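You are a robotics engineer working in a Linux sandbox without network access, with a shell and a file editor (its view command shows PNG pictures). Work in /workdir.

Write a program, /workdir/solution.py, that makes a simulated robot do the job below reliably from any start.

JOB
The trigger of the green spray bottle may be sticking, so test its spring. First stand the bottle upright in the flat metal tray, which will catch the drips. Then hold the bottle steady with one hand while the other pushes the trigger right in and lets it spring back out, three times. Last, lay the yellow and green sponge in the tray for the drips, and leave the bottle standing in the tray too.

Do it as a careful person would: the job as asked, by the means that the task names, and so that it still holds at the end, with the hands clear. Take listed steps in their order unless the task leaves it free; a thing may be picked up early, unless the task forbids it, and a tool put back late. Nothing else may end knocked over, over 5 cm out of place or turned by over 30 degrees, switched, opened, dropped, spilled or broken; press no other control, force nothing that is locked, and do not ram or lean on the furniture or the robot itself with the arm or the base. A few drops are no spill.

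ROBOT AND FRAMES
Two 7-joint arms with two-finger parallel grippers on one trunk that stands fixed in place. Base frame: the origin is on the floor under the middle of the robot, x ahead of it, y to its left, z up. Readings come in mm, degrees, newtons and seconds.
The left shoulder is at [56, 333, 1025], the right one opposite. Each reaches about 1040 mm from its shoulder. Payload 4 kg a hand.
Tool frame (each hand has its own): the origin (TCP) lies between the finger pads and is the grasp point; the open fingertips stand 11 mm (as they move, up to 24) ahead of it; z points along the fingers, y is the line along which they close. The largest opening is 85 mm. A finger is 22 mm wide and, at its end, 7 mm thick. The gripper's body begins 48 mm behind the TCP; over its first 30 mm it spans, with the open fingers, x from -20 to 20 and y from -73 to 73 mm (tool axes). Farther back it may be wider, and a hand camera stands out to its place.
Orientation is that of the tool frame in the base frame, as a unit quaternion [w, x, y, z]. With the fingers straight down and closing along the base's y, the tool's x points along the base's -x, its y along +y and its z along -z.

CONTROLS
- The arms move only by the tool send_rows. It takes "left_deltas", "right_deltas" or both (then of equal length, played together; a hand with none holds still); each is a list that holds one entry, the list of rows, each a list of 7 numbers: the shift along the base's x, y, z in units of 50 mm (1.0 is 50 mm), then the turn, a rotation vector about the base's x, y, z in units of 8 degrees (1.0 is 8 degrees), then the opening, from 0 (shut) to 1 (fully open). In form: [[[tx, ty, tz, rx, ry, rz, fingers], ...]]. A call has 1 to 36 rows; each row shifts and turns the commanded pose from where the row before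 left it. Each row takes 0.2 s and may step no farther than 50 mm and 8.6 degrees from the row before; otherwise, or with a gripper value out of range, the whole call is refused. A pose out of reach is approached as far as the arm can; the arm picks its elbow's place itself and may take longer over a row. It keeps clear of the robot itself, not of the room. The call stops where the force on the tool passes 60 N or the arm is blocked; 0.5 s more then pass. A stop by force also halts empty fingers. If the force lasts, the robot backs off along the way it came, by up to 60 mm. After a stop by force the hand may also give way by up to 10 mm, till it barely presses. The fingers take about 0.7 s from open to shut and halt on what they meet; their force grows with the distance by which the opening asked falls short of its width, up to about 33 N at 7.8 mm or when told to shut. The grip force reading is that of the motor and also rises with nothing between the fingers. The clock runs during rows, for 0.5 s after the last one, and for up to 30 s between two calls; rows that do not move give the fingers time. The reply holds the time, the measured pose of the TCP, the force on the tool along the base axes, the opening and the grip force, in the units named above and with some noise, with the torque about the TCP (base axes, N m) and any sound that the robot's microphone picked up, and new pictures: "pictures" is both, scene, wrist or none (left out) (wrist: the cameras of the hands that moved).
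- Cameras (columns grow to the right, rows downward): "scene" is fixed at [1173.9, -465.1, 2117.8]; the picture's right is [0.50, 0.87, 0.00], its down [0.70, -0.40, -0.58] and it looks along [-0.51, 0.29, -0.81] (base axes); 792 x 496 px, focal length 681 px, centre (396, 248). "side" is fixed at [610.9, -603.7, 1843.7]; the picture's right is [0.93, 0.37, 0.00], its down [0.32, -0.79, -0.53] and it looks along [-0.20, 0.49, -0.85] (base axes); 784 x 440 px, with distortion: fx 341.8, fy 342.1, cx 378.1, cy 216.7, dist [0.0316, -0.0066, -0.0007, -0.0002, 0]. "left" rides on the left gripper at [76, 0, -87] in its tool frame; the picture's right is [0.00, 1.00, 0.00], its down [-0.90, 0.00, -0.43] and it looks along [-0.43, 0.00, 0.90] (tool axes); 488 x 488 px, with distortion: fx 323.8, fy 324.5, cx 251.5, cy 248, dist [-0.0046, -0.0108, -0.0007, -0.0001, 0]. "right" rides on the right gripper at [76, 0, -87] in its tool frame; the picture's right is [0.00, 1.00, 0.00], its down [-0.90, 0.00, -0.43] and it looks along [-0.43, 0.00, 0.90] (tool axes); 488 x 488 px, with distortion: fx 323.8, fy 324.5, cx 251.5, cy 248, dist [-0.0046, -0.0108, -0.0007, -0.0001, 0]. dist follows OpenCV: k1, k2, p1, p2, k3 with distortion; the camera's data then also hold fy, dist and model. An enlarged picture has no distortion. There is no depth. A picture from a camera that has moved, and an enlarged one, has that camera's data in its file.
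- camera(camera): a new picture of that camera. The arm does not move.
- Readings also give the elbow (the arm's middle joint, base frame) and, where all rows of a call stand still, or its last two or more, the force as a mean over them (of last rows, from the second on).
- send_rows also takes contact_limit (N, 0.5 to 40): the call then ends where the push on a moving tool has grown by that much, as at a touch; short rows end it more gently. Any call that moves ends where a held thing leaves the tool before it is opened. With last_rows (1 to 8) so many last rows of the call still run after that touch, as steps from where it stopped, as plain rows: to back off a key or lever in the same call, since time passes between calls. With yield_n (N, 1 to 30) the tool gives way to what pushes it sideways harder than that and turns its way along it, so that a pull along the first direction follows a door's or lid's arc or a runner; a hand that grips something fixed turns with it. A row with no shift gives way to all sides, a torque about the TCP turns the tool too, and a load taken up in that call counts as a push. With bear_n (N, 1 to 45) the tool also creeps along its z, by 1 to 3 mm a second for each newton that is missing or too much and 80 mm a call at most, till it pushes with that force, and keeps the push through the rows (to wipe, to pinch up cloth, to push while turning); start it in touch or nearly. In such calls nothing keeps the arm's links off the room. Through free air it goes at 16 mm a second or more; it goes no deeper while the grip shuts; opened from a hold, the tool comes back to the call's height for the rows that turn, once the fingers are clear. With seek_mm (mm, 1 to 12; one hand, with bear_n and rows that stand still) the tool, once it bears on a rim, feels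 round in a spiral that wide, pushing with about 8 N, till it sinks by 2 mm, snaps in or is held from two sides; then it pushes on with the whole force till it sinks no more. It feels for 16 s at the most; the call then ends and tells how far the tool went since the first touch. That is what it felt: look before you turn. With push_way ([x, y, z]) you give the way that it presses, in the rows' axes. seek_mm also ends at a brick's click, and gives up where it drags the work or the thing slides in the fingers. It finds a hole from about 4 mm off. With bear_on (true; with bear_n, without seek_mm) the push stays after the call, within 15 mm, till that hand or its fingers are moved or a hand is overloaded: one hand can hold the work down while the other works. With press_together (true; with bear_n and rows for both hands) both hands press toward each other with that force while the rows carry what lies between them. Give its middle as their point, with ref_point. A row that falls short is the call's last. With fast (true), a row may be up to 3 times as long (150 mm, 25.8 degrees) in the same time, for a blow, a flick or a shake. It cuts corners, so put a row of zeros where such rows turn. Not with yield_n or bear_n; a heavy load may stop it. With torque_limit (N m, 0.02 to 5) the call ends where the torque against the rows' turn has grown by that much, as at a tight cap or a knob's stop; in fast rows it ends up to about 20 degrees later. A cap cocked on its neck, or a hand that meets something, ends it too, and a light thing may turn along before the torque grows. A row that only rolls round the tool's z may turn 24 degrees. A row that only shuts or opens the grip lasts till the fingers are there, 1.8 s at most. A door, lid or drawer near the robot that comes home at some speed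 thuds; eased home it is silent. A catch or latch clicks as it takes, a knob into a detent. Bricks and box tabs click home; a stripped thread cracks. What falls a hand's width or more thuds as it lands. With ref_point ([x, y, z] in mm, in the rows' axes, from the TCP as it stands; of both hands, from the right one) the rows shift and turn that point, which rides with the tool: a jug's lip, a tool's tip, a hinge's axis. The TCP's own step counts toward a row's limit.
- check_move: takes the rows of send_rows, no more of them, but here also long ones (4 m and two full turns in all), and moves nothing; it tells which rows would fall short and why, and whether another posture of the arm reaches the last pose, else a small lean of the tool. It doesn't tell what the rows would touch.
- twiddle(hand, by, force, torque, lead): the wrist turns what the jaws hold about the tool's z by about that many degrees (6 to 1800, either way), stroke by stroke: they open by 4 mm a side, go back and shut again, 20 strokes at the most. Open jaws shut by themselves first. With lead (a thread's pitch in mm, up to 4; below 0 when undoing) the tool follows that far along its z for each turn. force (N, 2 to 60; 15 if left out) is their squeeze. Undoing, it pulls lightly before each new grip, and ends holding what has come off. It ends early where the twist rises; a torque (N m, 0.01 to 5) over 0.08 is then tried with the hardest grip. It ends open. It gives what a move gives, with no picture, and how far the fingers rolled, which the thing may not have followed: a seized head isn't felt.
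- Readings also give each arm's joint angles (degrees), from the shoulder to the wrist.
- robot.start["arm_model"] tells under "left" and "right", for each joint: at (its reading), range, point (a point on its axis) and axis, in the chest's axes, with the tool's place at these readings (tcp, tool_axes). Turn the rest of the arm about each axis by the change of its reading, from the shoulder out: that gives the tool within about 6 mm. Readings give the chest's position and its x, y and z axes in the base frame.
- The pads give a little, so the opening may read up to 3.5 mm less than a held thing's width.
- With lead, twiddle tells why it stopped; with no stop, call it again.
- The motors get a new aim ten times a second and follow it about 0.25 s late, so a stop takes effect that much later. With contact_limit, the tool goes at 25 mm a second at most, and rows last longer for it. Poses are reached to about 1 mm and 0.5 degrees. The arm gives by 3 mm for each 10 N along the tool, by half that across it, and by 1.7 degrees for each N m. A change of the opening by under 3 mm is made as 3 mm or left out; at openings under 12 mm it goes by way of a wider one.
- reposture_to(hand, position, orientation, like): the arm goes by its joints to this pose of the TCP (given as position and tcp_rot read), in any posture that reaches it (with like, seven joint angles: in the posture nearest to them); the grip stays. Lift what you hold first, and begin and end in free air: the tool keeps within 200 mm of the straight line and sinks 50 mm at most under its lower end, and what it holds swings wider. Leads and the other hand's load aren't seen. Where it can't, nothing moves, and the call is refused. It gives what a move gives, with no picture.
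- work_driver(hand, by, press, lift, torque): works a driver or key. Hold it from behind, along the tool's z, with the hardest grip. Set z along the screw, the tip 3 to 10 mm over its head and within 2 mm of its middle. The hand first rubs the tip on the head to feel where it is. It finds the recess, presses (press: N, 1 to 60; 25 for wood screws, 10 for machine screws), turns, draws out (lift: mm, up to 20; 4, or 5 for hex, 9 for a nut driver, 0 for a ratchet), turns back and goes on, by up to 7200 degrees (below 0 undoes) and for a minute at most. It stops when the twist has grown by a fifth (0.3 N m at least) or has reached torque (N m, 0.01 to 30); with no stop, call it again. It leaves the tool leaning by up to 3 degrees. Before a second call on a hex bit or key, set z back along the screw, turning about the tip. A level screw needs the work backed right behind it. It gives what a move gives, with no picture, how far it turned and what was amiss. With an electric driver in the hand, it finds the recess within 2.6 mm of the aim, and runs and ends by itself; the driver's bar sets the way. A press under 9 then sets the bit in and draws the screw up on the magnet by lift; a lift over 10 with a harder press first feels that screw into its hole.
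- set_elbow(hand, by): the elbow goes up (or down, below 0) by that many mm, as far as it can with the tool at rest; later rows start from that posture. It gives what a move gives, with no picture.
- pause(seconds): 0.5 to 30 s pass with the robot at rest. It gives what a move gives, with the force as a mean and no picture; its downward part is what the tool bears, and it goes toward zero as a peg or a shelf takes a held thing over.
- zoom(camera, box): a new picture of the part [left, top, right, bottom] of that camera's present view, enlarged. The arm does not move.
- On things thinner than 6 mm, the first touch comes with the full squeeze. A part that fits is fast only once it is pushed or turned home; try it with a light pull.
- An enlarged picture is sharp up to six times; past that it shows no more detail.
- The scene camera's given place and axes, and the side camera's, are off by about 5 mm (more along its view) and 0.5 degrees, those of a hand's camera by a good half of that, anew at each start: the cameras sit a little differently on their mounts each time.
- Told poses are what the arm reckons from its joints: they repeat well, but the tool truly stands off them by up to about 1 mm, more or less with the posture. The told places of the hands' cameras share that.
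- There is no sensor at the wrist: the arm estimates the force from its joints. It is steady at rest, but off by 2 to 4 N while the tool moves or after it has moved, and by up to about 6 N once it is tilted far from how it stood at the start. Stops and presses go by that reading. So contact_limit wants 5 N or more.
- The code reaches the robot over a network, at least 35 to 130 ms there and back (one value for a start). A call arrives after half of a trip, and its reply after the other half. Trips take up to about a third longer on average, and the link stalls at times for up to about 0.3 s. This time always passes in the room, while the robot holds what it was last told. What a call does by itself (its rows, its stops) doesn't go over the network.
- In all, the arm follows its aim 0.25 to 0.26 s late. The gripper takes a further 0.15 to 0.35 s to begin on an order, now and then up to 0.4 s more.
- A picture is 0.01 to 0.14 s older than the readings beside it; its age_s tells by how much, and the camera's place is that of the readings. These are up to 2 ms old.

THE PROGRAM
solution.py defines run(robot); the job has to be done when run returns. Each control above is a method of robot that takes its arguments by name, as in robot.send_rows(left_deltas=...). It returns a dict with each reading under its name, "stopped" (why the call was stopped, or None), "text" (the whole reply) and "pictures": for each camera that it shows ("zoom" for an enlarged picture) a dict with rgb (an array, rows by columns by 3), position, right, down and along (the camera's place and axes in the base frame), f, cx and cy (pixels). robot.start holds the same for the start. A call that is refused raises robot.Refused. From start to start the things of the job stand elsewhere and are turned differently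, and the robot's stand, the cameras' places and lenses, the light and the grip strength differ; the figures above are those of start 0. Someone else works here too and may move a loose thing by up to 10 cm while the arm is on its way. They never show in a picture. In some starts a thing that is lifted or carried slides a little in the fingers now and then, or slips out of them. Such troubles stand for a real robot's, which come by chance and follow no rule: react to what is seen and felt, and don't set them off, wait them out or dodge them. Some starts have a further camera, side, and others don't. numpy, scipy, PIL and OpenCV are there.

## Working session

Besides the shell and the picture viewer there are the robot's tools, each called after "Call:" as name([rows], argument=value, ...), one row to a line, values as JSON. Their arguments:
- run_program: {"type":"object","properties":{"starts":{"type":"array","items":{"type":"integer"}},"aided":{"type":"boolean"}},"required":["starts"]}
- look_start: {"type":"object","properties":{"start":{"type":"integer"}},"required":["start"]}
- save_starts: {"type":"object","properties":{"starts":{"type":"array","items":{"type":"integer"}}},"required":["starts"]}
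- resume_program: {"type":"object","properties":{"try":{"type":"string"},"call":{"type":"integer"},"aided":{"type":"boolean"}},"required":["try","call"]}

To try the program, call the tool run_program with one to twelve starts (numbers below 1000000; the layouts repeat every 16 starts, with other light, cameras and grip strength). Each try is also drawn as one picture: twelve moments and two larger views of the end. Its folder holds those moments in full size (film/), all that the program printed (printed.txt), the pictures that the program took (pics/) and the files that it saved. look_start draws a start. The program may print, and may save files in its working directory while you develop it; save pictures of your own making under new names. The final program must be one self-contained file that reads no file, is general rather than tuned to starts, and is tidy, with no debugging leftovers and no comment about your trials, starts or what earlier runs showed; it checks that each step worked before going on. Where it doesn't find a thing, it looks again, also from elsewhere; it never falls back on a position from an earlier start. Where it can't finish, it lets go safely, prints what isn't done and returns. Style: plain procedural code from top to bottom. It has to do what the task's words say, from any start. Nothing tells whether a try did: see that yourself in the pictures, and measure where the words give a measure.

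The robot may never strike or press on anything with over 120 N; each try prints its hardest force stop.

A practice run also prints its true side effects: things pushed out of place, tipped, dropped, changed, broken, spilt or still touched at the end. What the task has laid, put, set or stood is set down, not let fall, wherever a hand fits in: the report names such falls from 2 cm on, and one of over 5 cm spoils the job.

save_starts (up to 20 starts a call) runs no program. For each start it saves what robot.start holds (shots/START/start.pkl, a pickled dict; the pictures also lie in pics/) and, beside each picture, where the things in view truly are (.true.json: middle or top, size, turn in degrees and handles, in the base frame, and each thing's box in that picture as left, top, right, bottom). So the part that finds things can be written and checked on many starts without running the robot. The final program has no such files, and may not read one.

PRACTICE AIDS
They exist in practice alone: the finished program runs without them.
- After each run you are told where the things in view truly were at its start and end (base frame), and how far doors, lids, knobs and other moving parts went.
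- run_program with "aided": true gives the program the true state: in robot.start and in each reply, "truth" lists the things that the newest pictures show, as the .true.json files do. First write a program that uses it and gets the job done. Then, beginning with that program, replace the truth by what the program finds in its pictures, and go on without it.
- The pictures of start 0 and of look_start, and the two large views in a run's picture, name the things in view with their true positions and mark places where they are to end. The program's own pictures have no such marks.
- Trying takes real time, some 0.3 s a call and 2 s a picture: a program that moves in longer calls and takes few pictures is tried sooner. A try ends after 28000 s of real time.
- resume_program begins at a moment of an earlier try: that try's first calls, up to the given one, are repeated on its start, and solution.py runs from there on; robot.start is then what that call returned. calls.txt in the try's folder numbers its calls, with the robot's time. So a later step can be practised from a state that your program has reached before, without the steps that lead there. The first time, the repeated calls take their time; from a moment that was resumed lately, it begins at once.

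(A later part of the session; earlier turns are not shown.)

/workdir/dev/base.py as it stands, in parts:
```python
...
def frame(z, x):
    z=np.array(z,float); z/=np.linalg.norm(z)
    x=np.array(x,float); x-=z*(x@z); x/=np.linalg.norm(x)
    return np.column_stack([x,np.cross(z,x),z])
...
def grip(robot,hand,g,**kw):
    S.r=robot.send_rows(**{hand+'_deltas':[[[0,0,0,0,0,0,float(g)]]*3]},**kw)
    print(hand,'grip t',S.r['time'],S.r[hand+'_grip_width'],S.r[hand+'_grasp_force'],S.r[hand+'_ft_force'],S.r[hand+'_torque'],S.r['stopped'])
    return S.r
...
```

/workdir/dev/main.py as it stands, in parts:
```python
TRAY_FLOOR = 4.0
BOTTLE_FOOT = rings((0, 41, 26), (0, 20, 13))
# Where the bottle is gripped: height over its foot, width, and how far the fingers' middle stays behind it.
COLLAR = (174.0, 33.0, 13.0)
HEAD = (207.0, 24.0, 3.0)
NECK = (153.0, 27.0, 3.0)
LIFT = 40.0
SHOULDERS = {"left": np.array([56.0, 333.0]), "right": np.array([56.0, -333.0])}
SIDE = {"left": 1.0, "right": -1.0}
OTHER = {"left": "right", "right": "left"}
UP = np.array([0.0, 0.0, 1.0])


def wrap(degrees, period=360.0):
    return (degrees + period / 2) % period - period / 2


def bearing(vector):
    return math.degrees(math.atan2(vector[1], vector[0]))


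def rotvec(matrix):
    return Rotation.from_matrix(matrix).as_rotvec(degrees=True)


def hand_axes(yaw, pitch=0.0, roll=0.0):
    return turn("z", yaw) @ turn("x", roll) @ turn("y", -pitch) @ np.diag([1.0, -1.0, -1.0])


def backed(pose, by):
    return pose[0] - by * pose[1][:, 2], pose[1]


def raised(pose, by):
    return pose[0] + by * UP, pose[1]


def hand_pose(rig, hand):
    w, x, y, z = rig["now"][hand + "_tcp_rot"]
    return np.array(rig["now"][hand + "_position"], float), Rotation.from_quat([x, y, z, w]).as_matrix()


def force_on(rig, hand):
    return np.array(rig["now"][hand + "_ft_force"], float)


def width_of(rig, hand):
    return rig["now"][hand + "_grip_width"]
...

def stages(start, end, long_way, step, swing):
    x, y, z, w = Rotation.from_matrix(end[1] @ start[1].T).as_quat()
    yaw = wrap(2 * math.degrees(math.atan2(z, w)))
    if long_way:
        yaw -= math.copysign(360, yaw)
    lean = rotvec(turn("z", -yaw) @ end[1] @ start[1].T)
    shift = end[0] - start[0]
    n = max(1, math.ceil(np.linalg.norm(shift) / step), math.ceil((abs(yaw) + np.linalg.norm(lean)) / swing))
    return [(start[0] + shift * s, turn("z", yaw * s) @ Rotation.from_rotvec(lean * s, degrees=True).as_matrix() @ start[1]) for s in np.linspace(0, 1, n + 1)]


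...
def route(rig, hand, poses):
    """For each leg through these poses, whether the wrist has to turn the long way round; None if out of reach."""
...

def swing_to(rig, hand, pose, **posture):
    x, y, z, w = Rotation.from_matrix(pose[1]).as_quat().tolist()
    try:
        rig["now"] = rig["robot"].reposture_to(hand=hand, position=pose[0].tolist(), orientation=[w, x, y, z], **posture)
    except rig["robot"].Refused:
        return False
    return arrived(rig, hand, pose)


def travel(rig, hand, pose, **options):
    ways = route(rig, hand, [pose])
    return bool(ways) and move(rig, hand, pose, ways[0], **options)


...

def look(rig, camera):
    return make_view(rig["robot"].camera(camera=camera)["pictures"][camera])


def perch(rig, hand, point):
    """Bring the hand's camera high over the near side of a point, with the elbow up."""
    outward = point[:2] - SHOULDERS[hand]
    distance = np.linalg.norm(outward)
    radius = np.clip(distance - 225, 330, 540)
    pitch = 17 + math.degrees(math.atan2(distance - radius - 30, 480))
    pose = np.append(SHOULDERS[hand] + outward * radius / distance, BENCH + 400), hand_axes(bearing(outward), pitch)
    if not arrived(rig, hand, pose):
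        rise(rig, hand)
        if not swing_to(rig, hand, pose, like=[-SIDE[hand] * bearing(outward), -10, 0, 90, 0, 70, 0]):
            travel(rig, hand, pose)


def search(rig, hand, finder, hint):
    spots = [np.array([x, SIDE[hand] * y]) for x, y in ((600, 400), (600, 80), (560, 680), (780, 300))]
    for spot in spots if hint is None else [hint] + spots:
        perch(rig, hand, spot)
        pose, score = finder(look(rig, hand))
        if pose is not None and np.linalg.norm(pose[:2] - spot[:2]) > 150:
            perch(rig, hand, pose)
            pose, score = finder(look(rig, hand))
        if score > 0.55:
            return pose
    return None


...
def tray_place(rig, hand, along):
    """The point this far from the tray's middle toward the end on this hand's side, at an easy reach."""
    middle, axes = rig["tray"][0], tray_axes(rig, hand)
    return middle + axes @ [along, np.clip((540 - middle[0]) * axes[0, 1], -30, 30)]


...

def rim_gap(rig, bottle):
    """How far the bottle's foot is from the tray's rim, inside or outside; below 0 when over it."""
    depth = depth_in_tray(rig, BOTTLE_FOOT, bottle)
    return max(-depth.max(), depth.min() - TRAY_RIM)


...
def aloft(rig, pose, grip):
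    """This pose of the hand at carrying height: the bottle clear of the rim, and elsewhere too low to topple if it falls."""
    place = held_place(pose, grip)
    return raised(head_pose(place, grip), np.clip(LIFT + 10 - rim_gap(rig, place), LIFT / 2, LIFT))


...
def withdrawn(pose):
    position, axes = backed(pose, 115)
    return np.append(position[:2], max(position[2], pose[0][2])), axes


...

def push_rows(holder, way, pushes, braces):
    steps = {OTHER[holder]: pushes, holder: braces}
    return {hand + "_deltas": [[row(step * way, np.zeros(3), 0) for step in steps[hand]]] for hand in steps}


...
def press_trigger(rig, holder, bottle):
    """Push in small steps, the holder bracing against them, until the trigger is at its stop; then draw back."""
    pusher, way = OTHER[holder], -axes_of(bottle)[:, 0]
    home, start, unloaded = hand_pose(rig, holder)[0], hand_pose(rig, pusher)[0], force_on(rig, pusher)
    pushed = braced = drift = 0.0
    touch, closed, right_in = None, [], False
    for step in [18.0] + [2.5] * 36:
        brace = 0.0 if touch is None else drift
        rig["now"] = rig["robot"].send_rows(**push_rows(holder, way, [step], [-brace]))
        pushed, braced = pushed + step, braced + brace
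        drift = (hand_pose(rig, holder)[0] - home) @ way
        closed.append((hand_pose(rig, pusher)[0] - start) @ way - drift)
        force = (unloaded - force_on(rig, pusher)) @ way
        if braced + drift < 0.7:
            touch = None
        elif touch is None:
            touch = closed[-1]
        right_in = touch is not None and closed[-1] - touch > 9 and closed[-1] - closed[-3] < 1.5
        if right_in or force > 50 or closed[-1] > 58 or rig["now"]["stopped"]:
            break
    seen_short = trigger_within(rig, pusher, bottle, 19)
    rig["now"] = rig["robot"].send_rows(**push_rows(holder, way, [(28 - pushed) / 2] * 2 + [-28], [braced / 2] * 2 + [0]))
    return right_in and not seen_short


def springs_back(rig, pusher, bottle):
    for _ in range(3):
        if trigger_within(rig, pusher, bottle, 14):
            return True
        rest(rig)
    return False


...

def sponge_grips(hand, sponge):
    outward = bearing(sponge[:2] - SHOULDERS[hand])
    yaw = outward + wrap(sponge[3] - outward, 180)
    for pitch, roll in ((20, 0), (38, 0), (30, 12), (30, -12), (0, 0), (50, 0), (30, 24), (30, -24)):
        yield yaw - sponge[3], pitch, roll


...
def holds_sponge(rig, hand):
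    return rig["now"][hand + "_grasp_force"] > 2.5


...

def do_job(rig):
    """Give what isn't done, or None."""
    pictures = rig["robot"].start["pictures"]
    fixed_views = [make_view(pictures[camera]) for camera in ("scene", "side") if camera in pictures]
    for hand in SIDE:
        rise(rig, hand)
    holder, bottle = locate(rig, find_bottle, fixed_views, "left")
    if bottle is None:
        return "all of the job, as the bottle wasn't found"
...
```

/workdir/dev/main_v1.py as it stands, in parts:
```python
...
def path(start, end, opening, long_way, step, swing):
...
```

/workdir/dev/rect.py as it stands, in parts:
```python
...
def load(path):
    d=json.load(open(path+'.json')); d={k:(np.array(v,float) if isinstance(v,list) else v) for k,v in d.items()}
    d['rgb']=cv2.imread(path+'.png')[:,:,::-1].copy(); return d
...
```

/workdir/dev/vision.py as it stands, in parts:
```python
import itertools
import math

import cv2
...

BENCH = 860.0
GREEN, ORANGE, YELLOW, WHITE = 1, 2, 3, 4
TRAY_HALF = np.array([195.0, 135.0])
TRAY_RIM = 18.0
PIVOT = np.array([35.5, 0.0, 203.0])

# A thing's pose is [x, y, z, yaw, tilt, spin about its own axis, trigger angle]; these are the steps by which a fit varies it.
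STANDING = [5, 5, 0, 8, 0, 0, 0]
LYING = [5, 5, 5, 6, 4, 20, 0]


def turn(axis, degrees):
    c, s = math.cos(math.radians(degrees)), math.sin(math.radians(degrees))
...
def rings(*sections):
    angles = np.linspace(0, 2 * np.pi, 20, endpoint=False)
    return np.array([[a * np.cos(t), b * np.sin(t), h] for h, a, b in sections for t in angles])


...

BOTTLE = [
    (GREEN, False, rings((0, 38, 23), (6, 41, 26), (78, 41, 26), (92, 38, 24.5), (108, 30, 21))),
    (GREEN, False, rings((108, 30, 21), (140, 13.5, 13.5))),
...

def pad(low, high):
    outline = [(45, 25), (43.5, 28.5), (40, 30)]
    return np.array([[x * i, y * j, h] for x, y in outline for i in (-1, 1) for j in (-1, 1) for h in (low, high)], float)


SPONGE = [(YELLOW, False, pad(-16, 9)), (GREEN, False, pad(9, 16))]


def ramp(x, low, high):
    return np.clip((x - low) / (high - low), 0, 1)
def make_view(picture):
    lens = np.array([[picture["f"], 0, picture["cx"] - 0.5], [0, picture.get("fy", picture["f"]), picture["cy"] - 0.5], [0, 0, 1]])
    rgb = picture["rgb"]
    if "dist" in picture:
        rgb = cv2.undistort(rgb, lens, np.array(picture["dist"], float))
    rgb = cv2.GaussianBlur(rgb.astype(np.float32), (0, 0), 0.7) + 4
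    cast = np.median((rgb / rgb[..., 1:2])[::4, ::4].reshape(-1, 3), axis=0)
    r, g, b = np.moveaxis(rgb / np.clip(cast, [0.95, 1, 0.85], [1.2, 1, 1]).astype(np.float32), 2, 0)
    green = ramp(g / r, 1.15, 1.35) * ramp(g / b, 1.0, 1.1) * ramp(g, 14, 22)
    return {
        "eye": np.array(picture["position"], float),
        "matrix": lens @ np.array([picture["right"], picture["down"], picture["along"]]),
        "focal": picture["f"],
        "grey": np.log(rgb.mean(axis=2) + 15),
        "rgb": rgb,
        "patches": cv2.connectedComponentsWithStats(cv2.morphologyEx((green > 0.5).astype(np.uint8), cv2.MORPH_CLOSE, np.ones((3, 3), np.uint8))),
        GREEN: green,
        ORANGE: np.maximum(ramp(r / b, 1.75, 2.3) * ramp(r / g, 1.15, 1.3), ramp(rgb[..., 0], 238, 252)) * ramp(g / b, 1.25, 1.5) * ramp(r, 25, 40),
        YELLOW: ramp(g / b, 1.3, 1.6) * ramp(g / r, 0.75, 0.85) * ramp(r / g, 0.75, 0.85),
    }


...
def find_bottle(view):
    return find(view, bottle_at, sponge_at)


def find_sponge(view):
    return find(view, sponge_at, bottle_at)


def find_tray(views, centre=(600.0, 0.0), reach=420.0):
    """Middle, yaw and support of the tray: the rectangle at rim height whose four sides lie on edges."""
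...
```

```bash
cd /workdir; sed -i 's/trigger_within(rig, pusher, bottle, 19)/trigger_within(rig, pusher, bottle, 17)/' dev/main.py; cat dev/vision.py dev/main.py | awk 'length>125{print NR": "length": "$0}'; python3 -m pyflakes --version; python3 -m black --version; python3 --version
```

```text
15: 127: # A thing's pose is [x, y, z, yaw, tilt, spin about its own axis, trigger angle]; these are the steps by which a fit varies it.
66: 131:     lens = np.array([[picture["f"], 0, picture["cx"] - 0.5], [0, picture.get("fy", picture["f"]), picture["cy"] - 0.5], [0, 0, 1]])
80: 146:         "patches": cv2.connectedComponentsWithStats(cv2.morphologyEx((green > 0.5).astype(np.uint8), cv2.MORPH_CLOSE, np.ones((3, 3), np.uint8))),
82: 148:         ORANGE: np.maximum(ramp(r / b, 1.75, 2.3) * ramp(r / g, 1.15, 1.3), ramp(rgb[..., 0], 238, 252)) * ramp(g / b, 1.25, 1.5) * ramp(r, 25, 40),
103: 137:     return [(colour, ((points - PIVOT) @ swing.T + PIVOT if hinged else points) @ axes.T + pose[:3]) for colour, hinged, points in shape]
145: 146:         x = minimize(misfit, x, method="Nelder-Mead", options={"initial_simplex": simplex, "maxfev": rounds // 2, "xatol": 0.02, "fatol": 1e-3}).x
177: 142:     guesses = [np.array([*(middle - 65 * turn("z", yaw)[:, 0]), yaw, 90, spin, 0]) for yaw in range(0, 360, 24) for spin in (0, 90, 180, 270)]
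206: 134:     grid = np.stack([*np.meshgrid(ticks + centre[0], ticks + centre[1]), np.full((len(ticks),) * 2, BENCH + 0.6 * TRAY_RIM)], axis=-1)
225: 127:         four = [np.roll(ends, half[0], 1), np.roll(ends, -half[0], 1), np.roll(sides, half[1], 0), np.roll(sides, -half[1], 0)]
295: 159:     return [(start[0] + shift * s, turn("z", yaw * s) @ Rotation.from_rotvec(lean * s, degrees=True).as_matrix() @ start[1]) for s in np.linspace(0, 1, n + 1)]
440: 126:     for spot in (hint, np.array([560.0, 0.0]), np.array([560.0, -220.0 * SIDE[hand]]), np.array([560.0, 220.0 * SIDE[hand]])):
477: 152:     way = [np.array([*tray_place(rig, hand, at), BENCH, yaw, 0, 0, 0]) for at, yaw in ((250, broadside), (along, broadside), (along, -90 * SIDE[hand]))]
573: 129:     """Carry the bottle in short, felt steps. If it slides down or is held up, go no farther than level ground and give False."""
605: 126:         swing = turn("z", bottle[3] + s * wrap(heading - bottle[3])) @ turn("y", -s * (bottle[4] - 4)) @ turn("z", -bottle[3])
621: 140:         ways = route(rig, hand, [backed(poses[0], 170), poses[0]] + poses[3::3] + [withdrawn(poses[-1]), raised(withdrawn(poses[-1]), 120)])
752: 140:                 print("Trigger pushed right in: it", "sprang back." if springs_back(rig, pusher, bottle) else "wasn't seen to spring back.")
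825: 139:         if not holds_sponge(rig, hand) or np.linalg.norm(hand_pose(rig, hand)[0] - above[0]) < 20 or not travel(rig, hand, above, step=20):
Python 3.13.15
python3.13: No module named pyflakes
python3.13: No module named black
```

```bash
cd /workdir; cp dev/vision.py dev/vision_v2.py; cp dev/main.py dev/main_v2.py; python3 - <<'EOF'
def edit(path, pairs):
    s=open(path).read()
    for old,new in pairs:
        assert s.count(old)==1,(s.count(old),old)
        s=s.replace(old,new)
    open(path,'w').write(s)

edit('dev/vision.py',[
('import itertools\nimport math\n','''"""Stand the spray bottle in the tray, work its trigger three times, and lay the sponge beside it.

Things are found by fitting coloured solid models to the pictures, and are looked at again before and after each grip.
Lengths are in mm and angles in degrees, in the base frame. A hand's pose is (position, matrix of the tool's axes).
The dict `rig` holds the robot, its newest readings, the openings asked of the grippers and the tray's place.
"""
import itertools
import math
'''),
('''BENCH = 860.0
GREEN, ORANGE, YELLOW, WHITE = 1, 2, 3, 4
TRAY_HALF = np.array([195.0, 135.0])
TRAY_RIM = 18.0
PIVOT = np.array([35.5, 0.0, 203.0])

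# A thing's pose is [x, y, z, yaw, tilt, spin about its own axis, trigger angle]; these are the steps by which a fit varies it.
STANDING = [5, 5, 0, 8, 0, 0, 0]
LYING = [5, 5, 5, 6, 4, 20, 0]


def turn(''','''UP = np.array([0.0, 0.0, 1.0])
SHOULDERS = {"left": np.array([56.0, 333.0]), "right": np.array([56.0, -333.0])}
SIDE = {"left": 1.0, "right": -1.0}
OTHER = {"left": "right", "right": "left"}

BENCH = 860.0
TRAY_HALF = np.array([195.0, 135.0])
TRAY_RIM = 18.0
TRAY_FLOOR = 4.0
LIFT = 40.0
GREEN, ORANGE, YELLOW, WHITE = 1, 2, 3, 4

# Where the bottle is gripped: height over its foot, width, and how far the fingers' middle stays behind it.
COLLAR = (174.0, 33.0, 13.0)
HEAD = (207.0, 24.0, 3.0)
NECK = (153.0, 27.0, 3.0)

# A thing's pose is [x, y, z, yaw, tilt, spin about its own axis, trigger angle]. A fit varies it by these steps.
STANDING = [5, 5, 0, 8, 0, 0, 0]
LYING = [5, 5, 5, 6, 4, 20, 0]


# ---- Geometry and the shapes of the things

def wrap(degrees, period=360.0):
    return (degrees + period / 2) % period - period / 2


def bearing(vector):
    return math.degrees(math.atan2(vector[1], vector[0]))


def rotvec(matrix):
    return Rotation.from_matrix(matrix).as_rotvec(degrees=True)


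def turn('''),
('''def pad(low, high):
    outline = [(45, 25), (43.5, 28.5), (40, 30)]
    return np.array([[x * i, y * j, h] for x, y in outline for i in (-1, 1) for j in (-1, 1) for h in (low, high)], float)


SPONGE = [(YELLOW, False, pad(-16, 9)), (GREEN, False, pad(9, 16))]


def ramp(''','''BOTTLE_FOOT = rings((0, 41, 26), (0, 20, 13))
PIVOT = np.array([35.5, 0.0, 203.0])
SPONGE = [(YELLOW, False, pad(-16, 9)), (GREEN, False, pad(9, 16))]


# ---- Finding things in pictures

def ramp('''),
(''']


BOTTLE_FOOT''',''']
BOTTLE_FOOT'''),
('''BOTTLE = [
''','''def pad(low, high):
    outline = [(45, 25), (43.5, 28.5), (40, 30)]
    return np.array([[x * i, y * j, h] for x, y in outline for i in (-1, 1) for j in (-1, 1) for h in (low, high)], float)


# A shape is a list of convex parts: colour, whether the part swings about the trigger's pivot, and its corners.
BOTTLE = [
'''),
('''    lens = np.array([[picture["f"], 0, picture["cx"] - 0.5], [0, picture.get("fy", picture["f"]), picture["cy"] - 0.5], [0, 0, 1]])
''','''    """A picture's projection, its brightness, and how strongly each pixel shows each colour."""
    fx, fy = picture["f"], picture.get("fy", picture["f"])
    lens = np.array([[fx, 0, picture["cx"] - 0.5], [0, fy, picture["cy"] - 0.5], [0, 0, 1]])
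'''),
('''    return {
        "eye"''','''    reddish = np.maximum(ramp(r / b, 1.75, 2.3) * ramp(r / g, 1.15, 1.3), ramp(rgb[..., 0], 238, 252))
    patches = cv2.morphologyEx((green > 0.5).astype(np.uint8), cv2.MORPH_CLOSE, np.ones((3, 3), np.uint8))
    return {
        "eye"'''),
('''        "focal": picture["f"],''','''        "focal": fx,'''),
('''        "rgb": rgb,
''',''),
('''cv2.connectedComponentsWithStats(cv2.morphologyEx((green > 0.5).astype(np.uint8), cv2.MORPH_CLOSE, np.ones((3, 3), np.uint8))),''','''cv2.connectedComponentsWithStats(patches),'''),
('''        ORANGE: np.maximum(ramp(r / b, 1.75, 2.3) * ramp(r / g, 1.15, 1.3), ramp(rgb[..., 0], 238, 252)) * ramp''','''        ORANGE: reddish * ramp'''),
('''    return [(colour, ((points - PIVOT) @ swing.T + PIVOT if hinged else points) @ axes.T + pose[:3]) for colour, hinged, points in shape]
''','''    parts = [(colour, (points - PIVOT) @ swing.T + PIVOT if hinged else points) for colour, hinged, points in shape]
    return [(colour, points @ axes.T + pose[:3]) for colour, points in parts]
'''),
('''        x = minimize(misfit, x, method="Nelder-Mead", options={"initial_simplex": simplex, "maxfev": rounds // 2, "xatol": 0.02, "fatol": 1e-3}).x
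''','''        options = {"initial_simplex": simplex, "maxfev": rounds // 2, "xatol": 0.02, "fatol": 1e-3}
        x = minimize(misfit, x, method="Nelder-Mead", options=options).x
'''),
('''    guesses = [np.array([*(middle - 65 * turn("z", yaw)[:, 0]), yaw, 90, spin, 0]) for yaw in range(0, 360, 24) for spin in (0, 90, 180, 270)]
''','''    guesses = [np.array([*(middle - 65 * turn("z", yaw)[:, 0]), yaw, 90, spin, 0])
               for yaw in range(0, 360, 24) for spin in (0, 90, 180, 270)]
'''),
('''    grid = np.stack([*np.meshgrid(ticks + centre[0], ticks + centre[1]), np.full((len(ticks),) * 2, BENCH + 0.6 * TRAY_RIM)], axis=-1)
''','''    level = np.full((len(ticks),) * 2, BENCH + 0.6 * TRAY_RIM)
    grid = np.stack([*np.meshgrid(ticks + centre[0], ticks + centre[1]), level], axis=-1)
'''),
('''        four = [np.roll(ends, half[0], 1), np.roll(ends, -half[0], 1), np.roll(sides, half[1], 0), np.roll(sides, -half[1], 0)]
''','''        four = [np.roll(ends, s * half[0], 1) for s in (1, -1)] + [np.roll(sides, s * half[1], 0) for s in (1, -1)]
'''),
])

s=open('dev/main.py').read()
s='\n\n# ---- Moving the arms\n\n'+s[s.index('def hand_axes('):]
open('dev/main.py','w').write(s)
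edit('dev/main.py',[
('''def hand_axes(yaw, pitch=0.0, roll=0.0):
''','''def hand_axes(yaw, pitch=0.0, roll=0.0):
    """Axes of a hand that points down, leaning by pitch toward the bearing yaw."""
'''),
('''def stages(start, end, long_way, step, swing):
''','''def stages(start, end, long_way, step, swing):
    """Poses from start to end, at most step apart and turned by at most swing from one to the next."""
'''),
('''    return [(start[0] + shift * s, turn("z", yaw * s) @ Rotation.from_rotvec(lean * s, degrees=True).as_matrix() @ start[1]) for s in np.linspace(0, 1, n + 1)]
''','''    return [(start[0] + shift * s, turn("z", yaw * s) @ Rotation.from_rotvec(lean * s, degrees=True).as_matrix() @ start[1])
            for s in np.linspace(0, 1, n + 1)]
'''),
('''def swing_to(rig, hand, pose, **posture):''','''def swing_to(rig, hand, pose, joints):'''),
('''orientation=[w, x, y, z], **posture)''','''orientation=[w, x, y, z], like=joints)'''),
('''swing_to(rig, hand, pose, like=[''','''swing_to(rig, hand, pose, ['''),
('''def look(rig, camera):''','''# ---- Looking round the bench

def look(rig, camera):'''),
('''def search(rig, hand, finder, hint):
''','''def search(rig, hand, finder, hint):
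    """Look for a thing where it is expected, then over the hand's whole side of the bench; give its pose, or None."""
'''),
('''    for spot in (hint, np.array([560.0, 0.0]), np.array([560.0, -220.0 * SIDE[hand]]), np.array([560.0, 220.0 * SIDE[hand]])):
''','''    for spot in [hint] + [np.array([560.0, y * SIDE[hand]]) for y in (0, -220, 220)]:
'''),
('''def rim_gap(rig, bottle):''','''# ---- Standing the bottle in the tray

def rim_gap(rig, bottle):'''),
('''    way = [np.array([*tray_place(rig, hand, at), BENCH, yaw, 0, 0, 0]) for at, yaw in ((250, broadside), (along, broadside), (along, -90 * SIDE[hand]))]
''','''    stops = (250, broadside), (along, broadside), (along, -90 * SIDE[hand])
    way = [np.array([*tray_place(rig, hand, at), BENCH, yaw, 0, 0, 0]) for at, yaw in stops]
'''),
('''"""Carry the bottle in short, felt steps. If it slides down or is held up, go no farther than level ground and give False."""''',
 '''"""Carry the bottle in short, felt steps. If it slides or is held up, stop over level ground and give False."""'''),
('''"""This pose of the hand at carrying height: the bottle clear of the rim, and elsewhere too low to topple if it falls."""''',
 '''"""This pose of the hand at carrying height: the bottle well clear of the rim, and elsewhere just above the bench."""'''),
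('''        swing = turn("z", bottle[3] + s * wrap(heading - bottle[3])) @ turn("y", -s * (bottle[4] - 4)) @ turn("z", -bottle[3])
''','''        yaw = bottle[3] + s * wrap(heading - bottle[3])
        swing = turn("z", yaw) @ turn("y", -s * (bottle[4] - 4)) @ turn("z", -bottle[3])
'''),
('''        ways = route(rig, hand, [backed(poses[0], 170), poses[0]] + poses[3::3] + [withdrawn(poses[-1]), raised(withdrawn(poses[-1]), 120)])
''','''        clear = withdrawn(poses[-1])
        ways = route(rig, hand, [backed(poses[0], 170)] + poses[::3] + [clear, raised(clear, 120)])
'''),
('''def push_rows(holder''','''# ---- Testing the trigger

def push_rows(holder'''),
('''                print("Trigger pushed right in: it", "sprang back." if springs_back(rig, pusher, bottle) else "wasn't seen to spring back.")
''','''                outcome = "sprang back" if springs_back(rig, pusher, bottle) else "wasn't seen to spring back"
                print(f"Trigger pushed right in: it {outcome}.")
'''),
('''def sponge_grips(hand, sponge):
''','''# ---- Laying the sponge in the tray

def sponge_grips(hand, sponge):
    """Grips across the sponge's width as (turn from its length, pitch, roll)."""
'''),
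('''        if not holds_sponge(rig, hand) or np.linalg.norm(hand_pose(rig, hand)[0] - above[0]) < 20 or not travel(rig, hand, above, step=20):
''','''        there = np.linalg.norm(hand_pose(rig, hand)[0] - above[0]) < 20
        if there or not holds_sponge(rig, hand) or not travel(rig, hand, above, step=20):
'''),
('''def do_job(rig):''','''# ---- The job

def do_job(rig):'''),
])
EOF
cat > dev/final.sh <<'EOF'
cd /workdir && cat dev/vision.py dev/main.py > solution.py && python3 -c "import solution"
EOF
sh dev/final.sh; wc -l solution.py; awk 'length>125{print NR": "length}' solution.py
python3 - <<'EOF'
import ast,builtins,sys,pickle,glob,importlib.util
import numpy as np
sys.path.insert(0,'/workdir')
src=open('/workdir/solution.py').read(); t=ast.parse(src)
top=[n.name for n in t.body if isinstance(n,ast.FunctionDef)]+[x.id for n in t.body if isinstance(n,ast.Assign) for tg in n.targets for x in ast.walk(tg) if isinstance(x,ast.Name)]
used={x.id for x in ast.walk(t) if isinstance(x,ast.Name) and isinstance(x.ctx,ast.Load)}
print('unused',[n for n in top if n not in used],'dups',[n for n in set(top) if top.count(n)>1])
stored={x.id for x in ast.walk(t) if isinstance(x,ast.Name) and isinstance(x.ctx,ast.Store)}|{a.arg for x in ast.walk(t) if isinstance(x,ast.arguments) for a in x.args+x.kwonlyargs+[y for y in (x.vararg,x.kwarg) if y]}|{x.name for x in ast.walk(t) if isinstance(x,(ast.FunctionDef,ast.ExceptHandler))}
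import solution as N
print('undefined',[u for u in used if u not in stored and not hasattr(builtins,u) and not hasattr(N,u)])
O={}; exec(open('/workdir/dev/vision_v2.py').read(),O)
for f in sorted(glob.glob('/workdir/shots/*/start.pkl'))[:3]:
    p=pickle.load(open(f,'rb'))['pictures']['scene']
    a,b=N.make_view(p),O['make_view'](p)
    print(np.allclose(N.find_bottle(a)[0],O['find_bottle'](b)[0]),np.allclose(N.find_sponge(a)[0],O['find_sponge'](b)[0]),np.allclose(N.find_tray([a])[0],O['find_tray']([b])[0]))
EOF
sed -n 1,100p solution.py
```

```text
931 solution.py
unused ['run'] dups []
undefined []
True True True
True True True
True True True
"""Stand the spray bottle in the tray, work its trigger three times, and lay the sponge beside it.

Things are found by fitting coloured solid models to the pictures, and are looked at again before and after each grip.
Lengths are in mm and angles in degrees, in the base frame. A hand's pose is (position, matrix of the tool's axes).
The dict `rig` holds the robot, its newest readings, the openings asked of the grippers and the tray's place.
"""
import itertools
import math

import cv2
import numpy as np
from scipy.optimize import minimize
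from scipy.spatial.transform import Rotation

UP = np.array([0.0, 0.0, 1.0])
SHOULDERS = {"left": np.array([56.0, 333.0]), "right": np.array([56.0, -333.0])}
SIDE = {"left": 1.0, "right": -1.0}
OTHER = {"left": "right", "right": "left"}

BENCH = 860.0
TRAY_HALF = np.array([195.0, 135.0])
TRAY_RIM = 18.0
TRAY_FLOOR = 4.0
LIFT = 40.0
GREEN, ORANGE, YELLOW, WHITE = 1, 2, 3, 4

# Where the bottle is gripped: height over its foot, width, and how far the fingers' middle stays behind it.
COLLAR = (174.0, 33.0, 13.0)
HEAD = (207.0, 24.0, 3.0)
NECK = (153.0, 27.0, 3.0)

# A thing's pose is [x, y, z, yaw, tilt, spin about its own axis, trigger angle]. A fit varies it by these steps.
STANDING = [5, 5, 0, 8, 0, 0, 0]
LYING = [5, 5, 5, 6, 4, 20, 0]


# ---- Geometry and the shapes of the things

def wrap(degrees, period=360.0):
    return (degrees + period / 2) % period - period / 2


def bearing(vector):
    return math.degrees(math.atan2(vector[1], vector[0]))


def rotvec(matrix):
    return Rotation.from_matrix(matrix).as_rotvec(degrees=True)


def turn(axis, degrees):
    c, s = math.cos(math.radians(degrees)), math.sin(math.radians(degrees))
    if axis == "x":
        return np.array([[1, 0, 0], [0, c, -s], [0, s, c]])
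    if axis == "y":
        return np.array([[c, 0, s], [0, 1, 0], [-s, 0, c]])
    return np.array([[c, -s, 0], [s, c, 0], [0, 0, 1]])


def rings(*sections):
    angles = np.linspace(0, 2 * np.pi, 20, endpoint=False)
    return np.array([[a * np.cos(t), b * np.sin(t), h] for h, a, b in sections for t in angles])


def slab(half_width, *outline):
    return np.array([[u, v, h] for u, h in outline for v in (-half_width, half_width)], float)


def pad(low, high):
    outline = [(45, 25), (43.5, 28.5), (40, 30)]
    return np.array([[x * i, y * j, h] for x, y in outline for i in (-1, 1) for j in (-1, 1) for h in (low, high)], float)


# A shape is a list of convex parts: colour, whether the part swings about the trigger's pivot, and its corners.
BOTTLE = [
    (GREEN, False, rings((0, 38, 23), (6, 41, 26), (78, 41, 26), (92, 38, 24.5), (108, 30, 21))),
    (GREEN, False, rings((108, 30, 21), (140, 13.5, 13.5))),
    (GREEN, False, rings((140, 13.5, 13.5), (165, 13.5, 13.5))),
    (ORANGE, False, rings((165, 16.5, 16.5), (182, 16.5, 16.5))),
    (ORANGE, False, rings((182, 11, 11), (196, 11, 11))),
    (ORANGE, True, slab(6, (41, 202), (46.5, 178), (39.5, 179), (33, 200))),
    (ORANGE, True, slab(6, (46.5, 178), (44.5, 158), (40, 158), (39.5, 179))),
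    (WHITE, False, slab(12, (43, 225), (43, 205.5), (11, 196), (11, 224))),
    (WHITE, False, slab(12, (11, 196), (-17, 196), (-24, 222), (11, 224))),
    (WHITE, False, slab(12, (-17, 196), (-35, 184), (-39, 189), (-32, 215), (-24, 222))),
    (ORANGE, False, slab(7.5, (43, 209.5), (57.5, 209.5), (57.5, 223), (43, 223))),
]
BOTTLE_FOOT = rings((0, 41, 26), (0, 20, 13))
PIVOT = np.array([35.5, 0.0, 203.0])
SPONGE = [(YELLOW, False, pad(-16, 9)), (GREEN, False, pad(9, 16))]


# ---- Finding things in pictures

def ramp(x, low, high):
    return np.clip((x - low) / (high - low), 0, 1)


def make_view(picture):
    """A picture's projection, its brightness, and how strongly each pixel shows each colour."""
```

Call:
run_program(starts=[100,101,102,103,104,105,106,107,108,109,110,111])

```text
start 100: the program ran to its end; ended at 182 s after 170 calls; force stops 0; side effects: none; picture: runs/025_start100/film.png
truly, at the start (base frame, mm): small spray bottle middle [567.0, 505.0, 972.0], turned 173.0 degrees; drying tray middle [532.0, 80.0, 869.0], turned -90.0 degrees; small spray bottle trigger middle [597.0, 501.0, 1040.0], turned to -0.0 degrees (shut 0.0, open 20.0); sponge middle [612.0, -269.0, 876.0]; wooden spoon middle [697.0, 30.0, 868.0], turned 88.0 degrees
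truly, at the end (base frame, mm): small spray bottle middle [539.0, 149.0, 976.0], turned 90.0 degrees; drying tray middle [532.0, 80.0, 869.0], turned -90.0 degrees; small spray bottle trigger middle [539.0, 119.0, 1044.0], turned to -0.0 degrees (shut 0.0, open 20.0); sponge middle [545.0, -2.0, 880.0]
truly, parts that move: small spray bottle trigger turns from 0 (shut) to 20 (open) degrees: -0 at the start, -0 to 20 on the way, -0 at the end; kitchen scale tare button slides from 0 (shut) to 2 (open) mm: -0 at the start, -0 to -0 on the way, -0 at the end; bench burner knob turns from 0 (shut) to 160 (open) degrees: 0 at the start, 0 to 0 on the way, 0 at the end; bench burner spark button slides from 0 (shut) to 6 (open) mm: -0 at the start, -0 to -0 on the way, -0 at the end; dial turns from 0 (shut) to 355 (open) degrees: 0 at the start, 0 to 0 on the way, 0 at the end
Trigger pushed right in: it sprang back.
Trigger pushed right in: it sprang back.
Trigger pushed right in: it sprang back.
The job is done.

start 101: the program ran to its end; ended at 189 s after 167 calls; force stops 0; side effects: none; picture: runs/025_start101/film.png
truly, at the start (base frame, mm): small spray bottle middle [553.0, 291.0, 972.0], turned 166.0 degrees; drying tray middle [591.0, -20.0, 869.0], turned -90.0 degrees; small spray bottle trigger middle [583.0, 283.0, 1040.0], turned to -0.0 degrees (shut 0.0, open 20.0); sponge middle [597.0, -439.0, 876.0]; wooden spoon middle [756.0, -70.0, 868.0], turned 88.0 degrees; flour scoop middle [761.0, 270.0, 881.0], turned -86.0 degrees
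truly, at the end (base frame, mm): small spray bottle middle [561.0, 56.0, 976.0], turned 88.0 degrees; drying tray middle [591.0, -20.0, 869.0], turned -90.0 degrees; small spray bottle trigger middle [560.0, 25.0, 1044.0], turned to -0.0 degrees (shut 0.0, open 20.0); sponge middle [559.0, -94.0, 880.0]
truly, parts that move: small spray bottle trigger turns from 0 (shut) to 20 (open) degrees: -0 at the start, -0 to 20 on the way, -0 at the end; kitchen scale tare button slides from 0 (shut) to 2 (open) mm: -0 at the start, -0 to -0 on the way, -0 at the end; bench burner knob turns from 0 (shut) to 160 (open) degrees: 0 at the start, 0 to 0 on the way, 0 at the end; dial turns from 0 (shut) to 355 (open) degrees: 0 at the start, 0 to 0 on the way, 0 at the end; bench burner spark button slides from 0 (shut) to 6 (open) mm: -0 at the start, -0 to -0 on the way, -0 at the end
Trigger pushed right in: it sprang back.
Trigger pushed right in: it sprang back.
Trigger pushed right in: it sprang back.
The job is done.

start 102: the program ran to its end; ended at 207 s after 210 calls; force stops 0; side effects: none; picture: runs/025_start102/film.png
truly, at the start (base frame, mm): small spray bottle middle [554.0, 353.0, 972.0], turned 152.0 degrees; drying tray middle [599.0, 80.0, 869.0], turned -90.0 degrees; small spray bottle trigger middle [581.0, 339.0, 1040.0], turned to -0.0 degrees (shut 0.0, open 20.0); sponge middle [647.0, -342.0, 876.0]; wooden spoon middle [764.0, 30.0, 868.0], turned 88.0 degrees
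truly, at the end (base frame, mm): small spray bottle middle [571.0, 154.0, 976.0], turned 91.0 degrees; drying tray middle [599.0, 80.0, 869.0], turned -90.0 degrees; small spray bottle trigger middle [572.0, 124.0, 1044.0], turned to -0.0 degrees (shut 0.0, open 20.0); sponge middle [571.0, 3.0, 880.0]
truly, parts that move: small spray bottle trigger turns from 0 (shut) to 20 (open) degrees: -0 at the start, -0 to 20 on the way, -0 at the end; bench burner knob turns from 0 (shut) to 160 (open) degrees: 0 at the start, 0 to 0 on the way, 0 at the end; bench burner spark button slides from 0 (shut) to 6 (open) mm: -0 at the start, -0 to -0 on the way, -0 at the end; dial turns from 0 (shut) to 355 (open) degrees: 0 at the start, 0 to 0 on the way, 0 at the end
Trigger pushed right in: it sprang back.
Trigger pushed right in: it sprang back.
Trigger pushed right in: it sprang back.
The job is done.

start 103: the program ran to its end; ended at 215 s after 208 calls; force stops 0; side effects: none; picture: runs/025_start103/film.png
truly, at the start (base frame, mm): small spray bottle middle [485.0, 518.0, 972.0], turned -83.0 degrees; drying tray middle [537.0, 30.0, 869.0], turned -90.0 degrees; small spray bottle trigger middle [481.0, 549.0, 1040.0], turned to -0.0 degrees (shut 0.0, open 20.0); sponge middle [629.0, -346.0, 876.0]; wooden spoon middle [702.0, -20.0, 868.0], turned 88.0 degrees; flour scoop middle [707.0, 320.0, 881.0], turned -86.0 degrees
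truly, at the end (base frame, mm): small spray bottle middle [539.0, 108.0, 976.0], turned 89.0 degrees; drying tray middle [537.0, 30.0, 869.0], turned -90.0 degrees; small spray bottle trigger middle [539.0, 78.0, 1044.0], turned to -0.0 degrees (shut 0.0, open 20.0); sponge middle [539.0, -44.0, 880.0]
truly, parts that move: small spray bottle trigger turns from 0 (shut) to 20 (open) degrees: -0 at the start, -0 to 20 on the way, -0 at the end; kitchen scale tare button slides from 0 (shut) to 2 (open) mm: -0 at the start, -0 to -0 on the way, -0 at the end; bench burner knob turns from 0 (shut) to 160 (open) degrees: 0 at the start, 0 to 0 on the way, 0 at the end; bench burner spark button slides from 0 (shut) to 6 (open) mm: -0 at the start, -0 to -0 on the way, -0 at the end; dial turns from 0 (shut) to 355 (open) degrees: 0 at the start, 0 to 0 on the way, 0 at the end
Trigger pushed right in: it sprang back.
Trigger pushed right in: it sprang back.
Trigger pushed right in: it sprang back.
The job is done.

start 104: the program ran to its end; ended at 199 s after 176 calls; force stops 0; side effects: none; picture: runs/025_start104/film.png
truly, at the start (base frame, mm): small spray bottle middle [572.0, 605.0, 972.0], turned -179.0 degrees; drying tray middle [544.0, 80.0, 869.0], turned -90.0 degrees; small spray bottle trigger middle [603.0, 605.0, 1040.0], turned to -0.0 degrees (shut 0.0, open 20.0); sponge middle [600.0, -317.0, 876.0]; wooden spoon middle [709.0, 30.0, 868.0], turned 88.0 degrees
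truly, at the end (base frame, mm): small spray bottle middle [538.0, 152.0, 976.0], turned 90.0 degrees; drying tray middle [544.0, 80.0, 869.0], turned -90.0 degrees; small spray bottle trigger middle [538.0, 121.0, 1044.0], turned to -0.0 degrees (shut 0.0, open 20.0); sponge middle [545.0, -1.0, 880.0]
truly, parts that move: small spray bottle trigger turns from 0 (shut) to 20 (open) degrees: -0 at the start, -0 to 20 on the way, -0 at the end; kitchen scale tare button slides from 0 (shut) to 2 (open) mm: -0 at the start, -0 to -0 on the way, -0 at the end; bench burner knob turns from 0 (shut) to 160 (open) degrees: 0 at the start, 0 to 0 on the way, 0 at the end; bench burner spark button slides from 0 (shut) to 6 (open) mm: -0 at the start, -0 to -0 on the way, -0 at the end; dial turns from 0 (shut) to 355 (open) degrees: 0 at the start, 0 to 0 on the way, 0 at the end
Trigger pushed right in: it sprang back.
Trigger pushed right in: it sprang back.
Trigger pushed right in: it sprang back.
The job is done.

start 105: the program ran to its end; ended at 186 s after 170 calls; force stops 0; side effects: none; picture: runs/025_start105/film.png
truly, at the start (base frame, mm): small spray bottle middle [558.0, 391.0, 972.0], turned 172.0 degrees; drying tray middle [595.0, -14.0, 869.0], turned -94.0 degrees; small spray bottle trigger middle [588.0, 387.0, 1040.0], turned to -0.0 degrees (shut 0.0, open 20.0); sponge middle [714.0, -443.0, 876.0]
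truly, at the end (base frame, mm): small spray bottle middle [576.0, 62.0, 976.0], turned 91.0 degrees; drying tray middle [595.0, -14.0, 869.0], turned -94.0 degrees; small spray bottle trigger middle [576.0, 31.0, 1044.0], turned to -0.0 degrees (shut 0.0, open 20.0); sponge middle [555.0, -87.0, 880.0]
truly, parts that move: small spray bottle trigger turns from 0 (shut) to 20 (open) degrees: -0 at the start, -0 to 20 on the way, -0 at the end; bench burner knob turns from 0 (shut) to 160 (open) degrees: 0 at the start, 0 to 0 on the way, 0 at the end; bench burner spark button slides from 0 (shut) to 6 (open) mm: -0 at the start, -0 to -0 on the way, -0 at the end; dial turns from 0 (shut) to 355 (open) degrees: 0 at the start, 0 to 0 on the way, 0 at the end
Trigger pushed right in: it sprang back.
Trigger pushed right in: it sprang back.
Trigger pushed right in: it sprang back.
The job is done.

start 106: the program ran to its end; ended at 179 s after 171 calls; force stops 0; side effects: none; picture: runs/025_start106/film.png
truly, at the start (base frame, mm): small spray bottle middle [514.0, 314.0, 972.0], turned 169.0 degrees; drying tray middle [530.0, -5.0, 869.0], turned -90.0 degrees; small spray bottle trigger middle [545.0, 309.0, 1040.0], turned to -0.0 degrees (shut 0.0, open 20.0); sponge middle [574.0, -502.0, 876.0]
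truly, at the end (base frame, mm): small spray bottle middle [543.0, 74.0, 976.0], turned 91.0 degrees; drying tray middle [530.0, -5.0, 869.0], turned -90.0 degrees; small spray bottle trigger middle [543.0, 44.0, 1044.0], turned to -0.0 degrees (shut 0.0, open 20.0); sponge middle [538.0, -79.0, 880.0]
truly, parts that move: small spray bottle trigger turns from 0 (shut) to 20 (open) degrees: -0 at the start, -0 to 20 on the way, -0 at the end; kitchen scale tare button slides from 0 (shut) to 2 (open) mm: -0 at the start, -0 to -0 on the way, -0 at the end; bench burner knob turns from 0 (shut) to 160 (open) degrees: 0 at the start, 0 to 0 on the way, 0 at the end; bench burner spark button slides from 0 (shut) to 6 (open) mm: -0 at the start, -0 to -0 on the way, -0 at the end; dial turns from 0 (shut) to 355 (open) degrees: 0 at the start, 0 to 0 on the way, 0 at the end
Trigger pushed right in: it sprang back.
Trigger pushed right in: it sprang back.
Trigger pushed right in: it sprang back.
The job is done.

start 107: the program ran to its end; ended at 192 s after 171 calls; force stops 0; side effects: none; picture: runs/025_start107/film.png
truly, at the start (base frame, mm): small spray bottle middle [557.0, 457.0, 972.0], turned 156.0 degrees; drying tray middle [530.0, -61.0, 869.0], turned -90.0 degrees; small spray bottle trigger middle [585.0, 445.0, 1040.0], turned to -0.0 degrees (shut 0.0, open 20.0); sponge middle [495.0, -555.0, 876.0]; flour scoop middle [700.0, 229.0, 881.0], turned -86.0 degrees
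truly, at the end (base frame, mm): small spray bottle middle [542.0, 14.0, 976.0], turned 90.0 degrees; drying tray middle [530.0, -61.0, 869.0], turned -90.0 degrees; small spray bottle trigger middle [542.0, -16.0, 1044.0], turned to -0.0 degrees (shut 0.0, open 20.0); sponge middle [541.0, -141.0, 880.0]
truly, parts that move: small spray bottle trigger turns from 0 (shut) to 20 (open) degrees: -0 at the start, -0 to 20 on the way, -0 at the end; kitchen scale tare button slides from 0 (shut) to 2 (open) mm: -0 at the start, -0 to -0 on the way, -0 at the end; bench burner knob turns from 0 (shut) to 160 (open) degrees: 0 at the start, 0 to 0 on the way, 0 at the end; bench burner spark button slides from 0 (shut) to 6 (open) mm: -0 at the start, -0 to -0 on the way, -0 at the end; dial turns from 0 (shut) to 355 (open) degrees: 0 at the start, 0 to 0 on the way, 0 at the end
Trigger pushed right in: it sprang back.
Trigger pushed right in: it sprang back.
Trigger pushed right in: it sprang back.
The job is done.

start 108: the program ran to its end; ended at 181 s after 168 calls; force stops 0; side effects: none; picture: runs/025_start108/film.png
truly, at the start (base frame, mm): small spray bottle middle [599.0, 364.0, 972.0], turned 132.0 degrees; drying tray middle [591.0, 30.0, 869.0], turned -90.0 degrees; small spray bottle trigger middle [619.0, 341.0, 1040.0], turned to -0.0 degrees (shut 0.0, open 20.0); sponge middle [649.0, -520.0, 876.0]; wooden spoon middle [756.0, -20.0, 868.0], turned 88.0 degrees
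truly, at the end (base frame, mm): small spray bottle middle [558.0, 108.0, 976.0], turned 91.0 degrees; drying tray middle [591.0, 30.0, 869.0], turned -90.0 degrees; small spray bottle trigger middle [559.0, 77.0, 1044.0], turned to -0.0 degrees (shut 0.0, open 20.0); sponge middle [557.0, -46.0, 880.0]
truly, parts that move: small spray bottle trigger turns from 0 (shut) to 20 (open) degrees: -0 at the start, -0 to 20 on the way, -0 at the end; kitchen scale tare button slides from 0 (shut) to 2 (open) mm: -0 at the start, -0 to -0 on the way, -0 at the end; bench burner knob turns from 0 (shut) to 160 (open) degrees: 0 at the start, 0 to 0 on the way, 0 at the end; bench burner spark button slides from 0 (shut) to 6 (open) mm: -0 at the start, -0 to -0 on the way, -0 at the end; dial turns from 0 (shut) to 355 (open) degrees: 0 at the start, 0 to 0 on the way, 0 at the end
Trigger pushed right in: it sprang back.
Trigger pushed right in: it sprang back.
Trigger pushed right in: it sprang back.
The job is done.

start 109: the program ran to its end; ended at 198 s after 187 calls; force stops 0; side effects: none; picture: runs/025_start109/film.png
truly, at the start (base frame, mm): small spray bottle middle [643.0, 424.0, 972.0], turned -170.0 degrees; drying tray middle [584.0, 56.0, 869.0], turned -88.0 degrees; small spray bottle trigger middle [674.0, 430.0, 1040.0], turned to -0.0 degrees (shut 0.0, open 20.0); sponge middle [800.0, -346.0, 876.0]
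truly, at the end (base frame, mm): small spray bottle middle [549.0, 132.0, 976.0], turned 83.0 degrees; drying tray middle [584.0, 56.0, 869.0], turned -88.0 degrees; small spray bottle trigger middle [545.0, 102.0, 1044.0], turned to -0.0 degrees (shut 0.0, open 20.0); sponge middle [555.0, -16.0, 880.0]
truly, parts that move: small spray bottle trigger turns from 0 (shut) to 20 (open) degrees: -0 at the start, -0 to 20 on the way, -0 at the end; bench burner knob turns from 0 (shut) to 160 (open) degrees: 0 at the start, 0 to 0 on the way, 0 at the end; bench burner spark button slides from 0 (shut) to 6 (open) mm: -0 at the start, -0 to -0 on the way, -0 at the end; dial turns from 0 (shut) to 355 (open) degrees: 0 at the start, 0 to 0 on the way, 0 at the end
Trigger pushed right in: it sprang back.
Trigger pushed right in: it sprang back.
Trigger pushed right in: it sprang back.
The job is done.

start 110: the program ran to its end; ended at 185 s after 162 calls; force stops 0; side effects: none; picture: runs/025_start110/film.png
truly, at the start (base frame, mm): small spray bottle middle [523.0, 440.0, 972.0], turned 2.0 degrees; drying tray middle [592.0, 30.0, 869.0], turned -90.0 degrees; small spray bottle trigger middle [492.0, 439.0, 1040.0], turned to -0.0 degrees (shut 0.0, open 20.0); sponge middle [717.0, -392.0, 876.0]
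truly, at the end (base frame, mm): small spray bottle middle [561.0, 105.0, 976.0], turned 88.0 degrees; drying tray middle [592.0, 30.0, 869.0], turned -90.0 degrees; small spray bottle trigger middle [560.0, 74.0, 1044.0], turned to -0.0 degrees (shut 0.0, open 20.0); sponge middle [558.0, -47.0, 880.0]
truly, parts that move: small spray bottle trigger turns from 0 (shut) to 20 (open) degrees: -0 at the start, -0 to 20 on the way, -0 at the end; bench burner knob turns from 0 (shut) to 160 (open) degrees: 0 at the start, 0 to 0 on the way, 0 at the end; bench burner spark button slides from 0 (shut) to 6 (open) mm: -0 at the start, -0 to -0 on the way, -0 at the end; dial turns from 0 (shut) to 355 (open) degrees: 0 at the start, 0 to 0 on the way, 0 at the end
Trigger pushed right in: it sprang back.
Trigger pushed right in: it sprang back.
Trigger pushed right in: it sprang back.
The job is done.

start 111: the program ran to its end; ended at 192 s after 175 calls; force stops 0; side effects: none; picture: runs/025_start111/film.png
truly, at the start (base frame, mm): small spray bottle middle [542.0, 398.0, 972.0], turned 149.0 degrees; drying tray middle [486.0, 80.0, 869.0], turned -90.0 degrees; small spray bottle trigger middle [568.0, 382.0, 1040.0], turned to -0.0 degrees (shut 0.0, open 20.0); sponge middle [545.0, -379.0, 876.0]; wooden spoon middle [651.0, 30.0, 868.0], turned 88.0 degrees
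truly, at the end (base frame, mm): small spray bottle middle [510.0, 152.0, 976.0], turned 91.0 degrees; drying tray middle [486.0, 80.0, 869.0], turned -90.0 degrees; small spray bottle trigger middle [511.0, 122.0, 1044.0], turned to -0.0 degrees (shut 0.0, open 20.0); sponge middle [523.0, 0.0, 880.0]
truly, parts that move: small spray bottle trigger turns from 0 (shut) to 20 (open) degrees: -0 at the start, -0 to 20 on the way, -0 at the end; bench burner knob turns from 0 (shut) to 160 (open) degrees: 0 at the start, 0 to 0 on the way, 0 at the end; bench burner spark button slides from 0 (shut) to 6 (open) mm: -0 at the start, -0 to -0 on the way, -0 at the end; dial turns from 0 (shut) to 355 (open) degrees: 0 at the start, 0 to 0 on the way, 0 at the end
Trigger pushed right in: it sprang back.
Trigger pushed right in: it sprang back.
Trigger pushed right in: it sprang back.
The job is done.
```

```bash
cd /workdir; ls runs/025_start102; head -c 900 runs/025_start102/calls.txt; echo; sed -n 20,40p runs/025_start102/calls.txt | cut -c1-220; ls runs/025_start102/pics | head -70 | tr '\n' ' '
```

```text
calls.txt
film
film.png
pics
printed.txt
solution.py
1 0.1 s check_move
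2 1.3 s send_rows
3 13.2 s reposture_to
4 13.2 s camera
5 22.1 s reposture_to
6 22.2 s camera
7 23.2 s reposture_to
8 23.2 s camera
9 23.5 s check_move
10 23.5 s check_move
11 23.6 s check_move
12 23.6 s check_move
13 23.7 s check_move
14 23.7 s check_move
15 23.8 s check_move
16 25.9 s send_rows
17 25.9 s camera
18 26.9 s send_rows
19 30.3 s send_rows
20 30.3 s camera
21 31.9 s send_rows
22 33.2 s send_rows
23 33.2 s camera
24 33.4 s check_move
25 34.6 s pause
26 35.9 s send_rows
27 37.8 s send_rows
28 39.0 s pause
29 40.1 s send_rows
30 41.6 s send_rows
31 43.1 s send_rows
32 43.2 s check_move
33 44.1 s send_rows
34 44.2 s camera
35 44.3 s camera
36 44.5 s check_move
37 44.6 s check_move
38 44.6 s check_move
39 44.7 s check_move
40 44.7 s check_move
41 44.8 s check_move
42 45.5 s send_rows
43 45.5 s camera
44 46.5 s send_rows
45 49.8 s send_rows
46 49.8 s camera
47 5
20 30.3 s camera
21 31.9 s send_rows
22 33.2 s send_rows
23 33.2 s camera
24 33.4 s check_move
25 34.6 s pause
26 35.9 s send_rows
27 37.8 s send_rows
28 39.0 s pause
29 40.1 s send_rows
30 41.6 s send_rows
31 43.1 s send_rows
32 43.2 s check_move
33 44.1 s send_rows
34 44.2 s camera
35 44.3 s camera
36 44.5 s check_move
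37 44.6 s check_move
38 44.6 s check_move
39 44.7 s check_move
40 44.7 s check_move
000_left.json 000_left.png 000_right.json 000_right.png 000_scene.json 000_scene.png 000_side.json 000_side.png 005_left.json 005_left.png 008_right.json 008_right.png 010_right.json 010_right.png 019_left.json 019_left.png 023_left.json 023_left.png 026_right.json 026_right.png 039_left.json 039_left.png 040_right.json 040_right.png 048_left.json 048_left.png 052_left.json 052_left.png 055_right.json 055_right.png 067_left.json 067_left.png 068_right.json 068_right.png 076_left.json 076_left.png 080_left.json 080_left.png 083_right.json 083_right.png 094_right.json 094_right.png 102_right.json 102_right.png 109_left.json 109_left.png 110_right.json 110_right.png 115_left.json 115_left.png 119_left.json 119_left.png 145_right.json 145_right.png 147_right.json 147_right.png 167_right.json 167_right.png 169_right.json 169_right.png 189_right.json 189_right.png 191_right.json 191_right.png 204_right.json 204_right.png 205_left.json 205_left.png 213_right.json 213_right.png 
```

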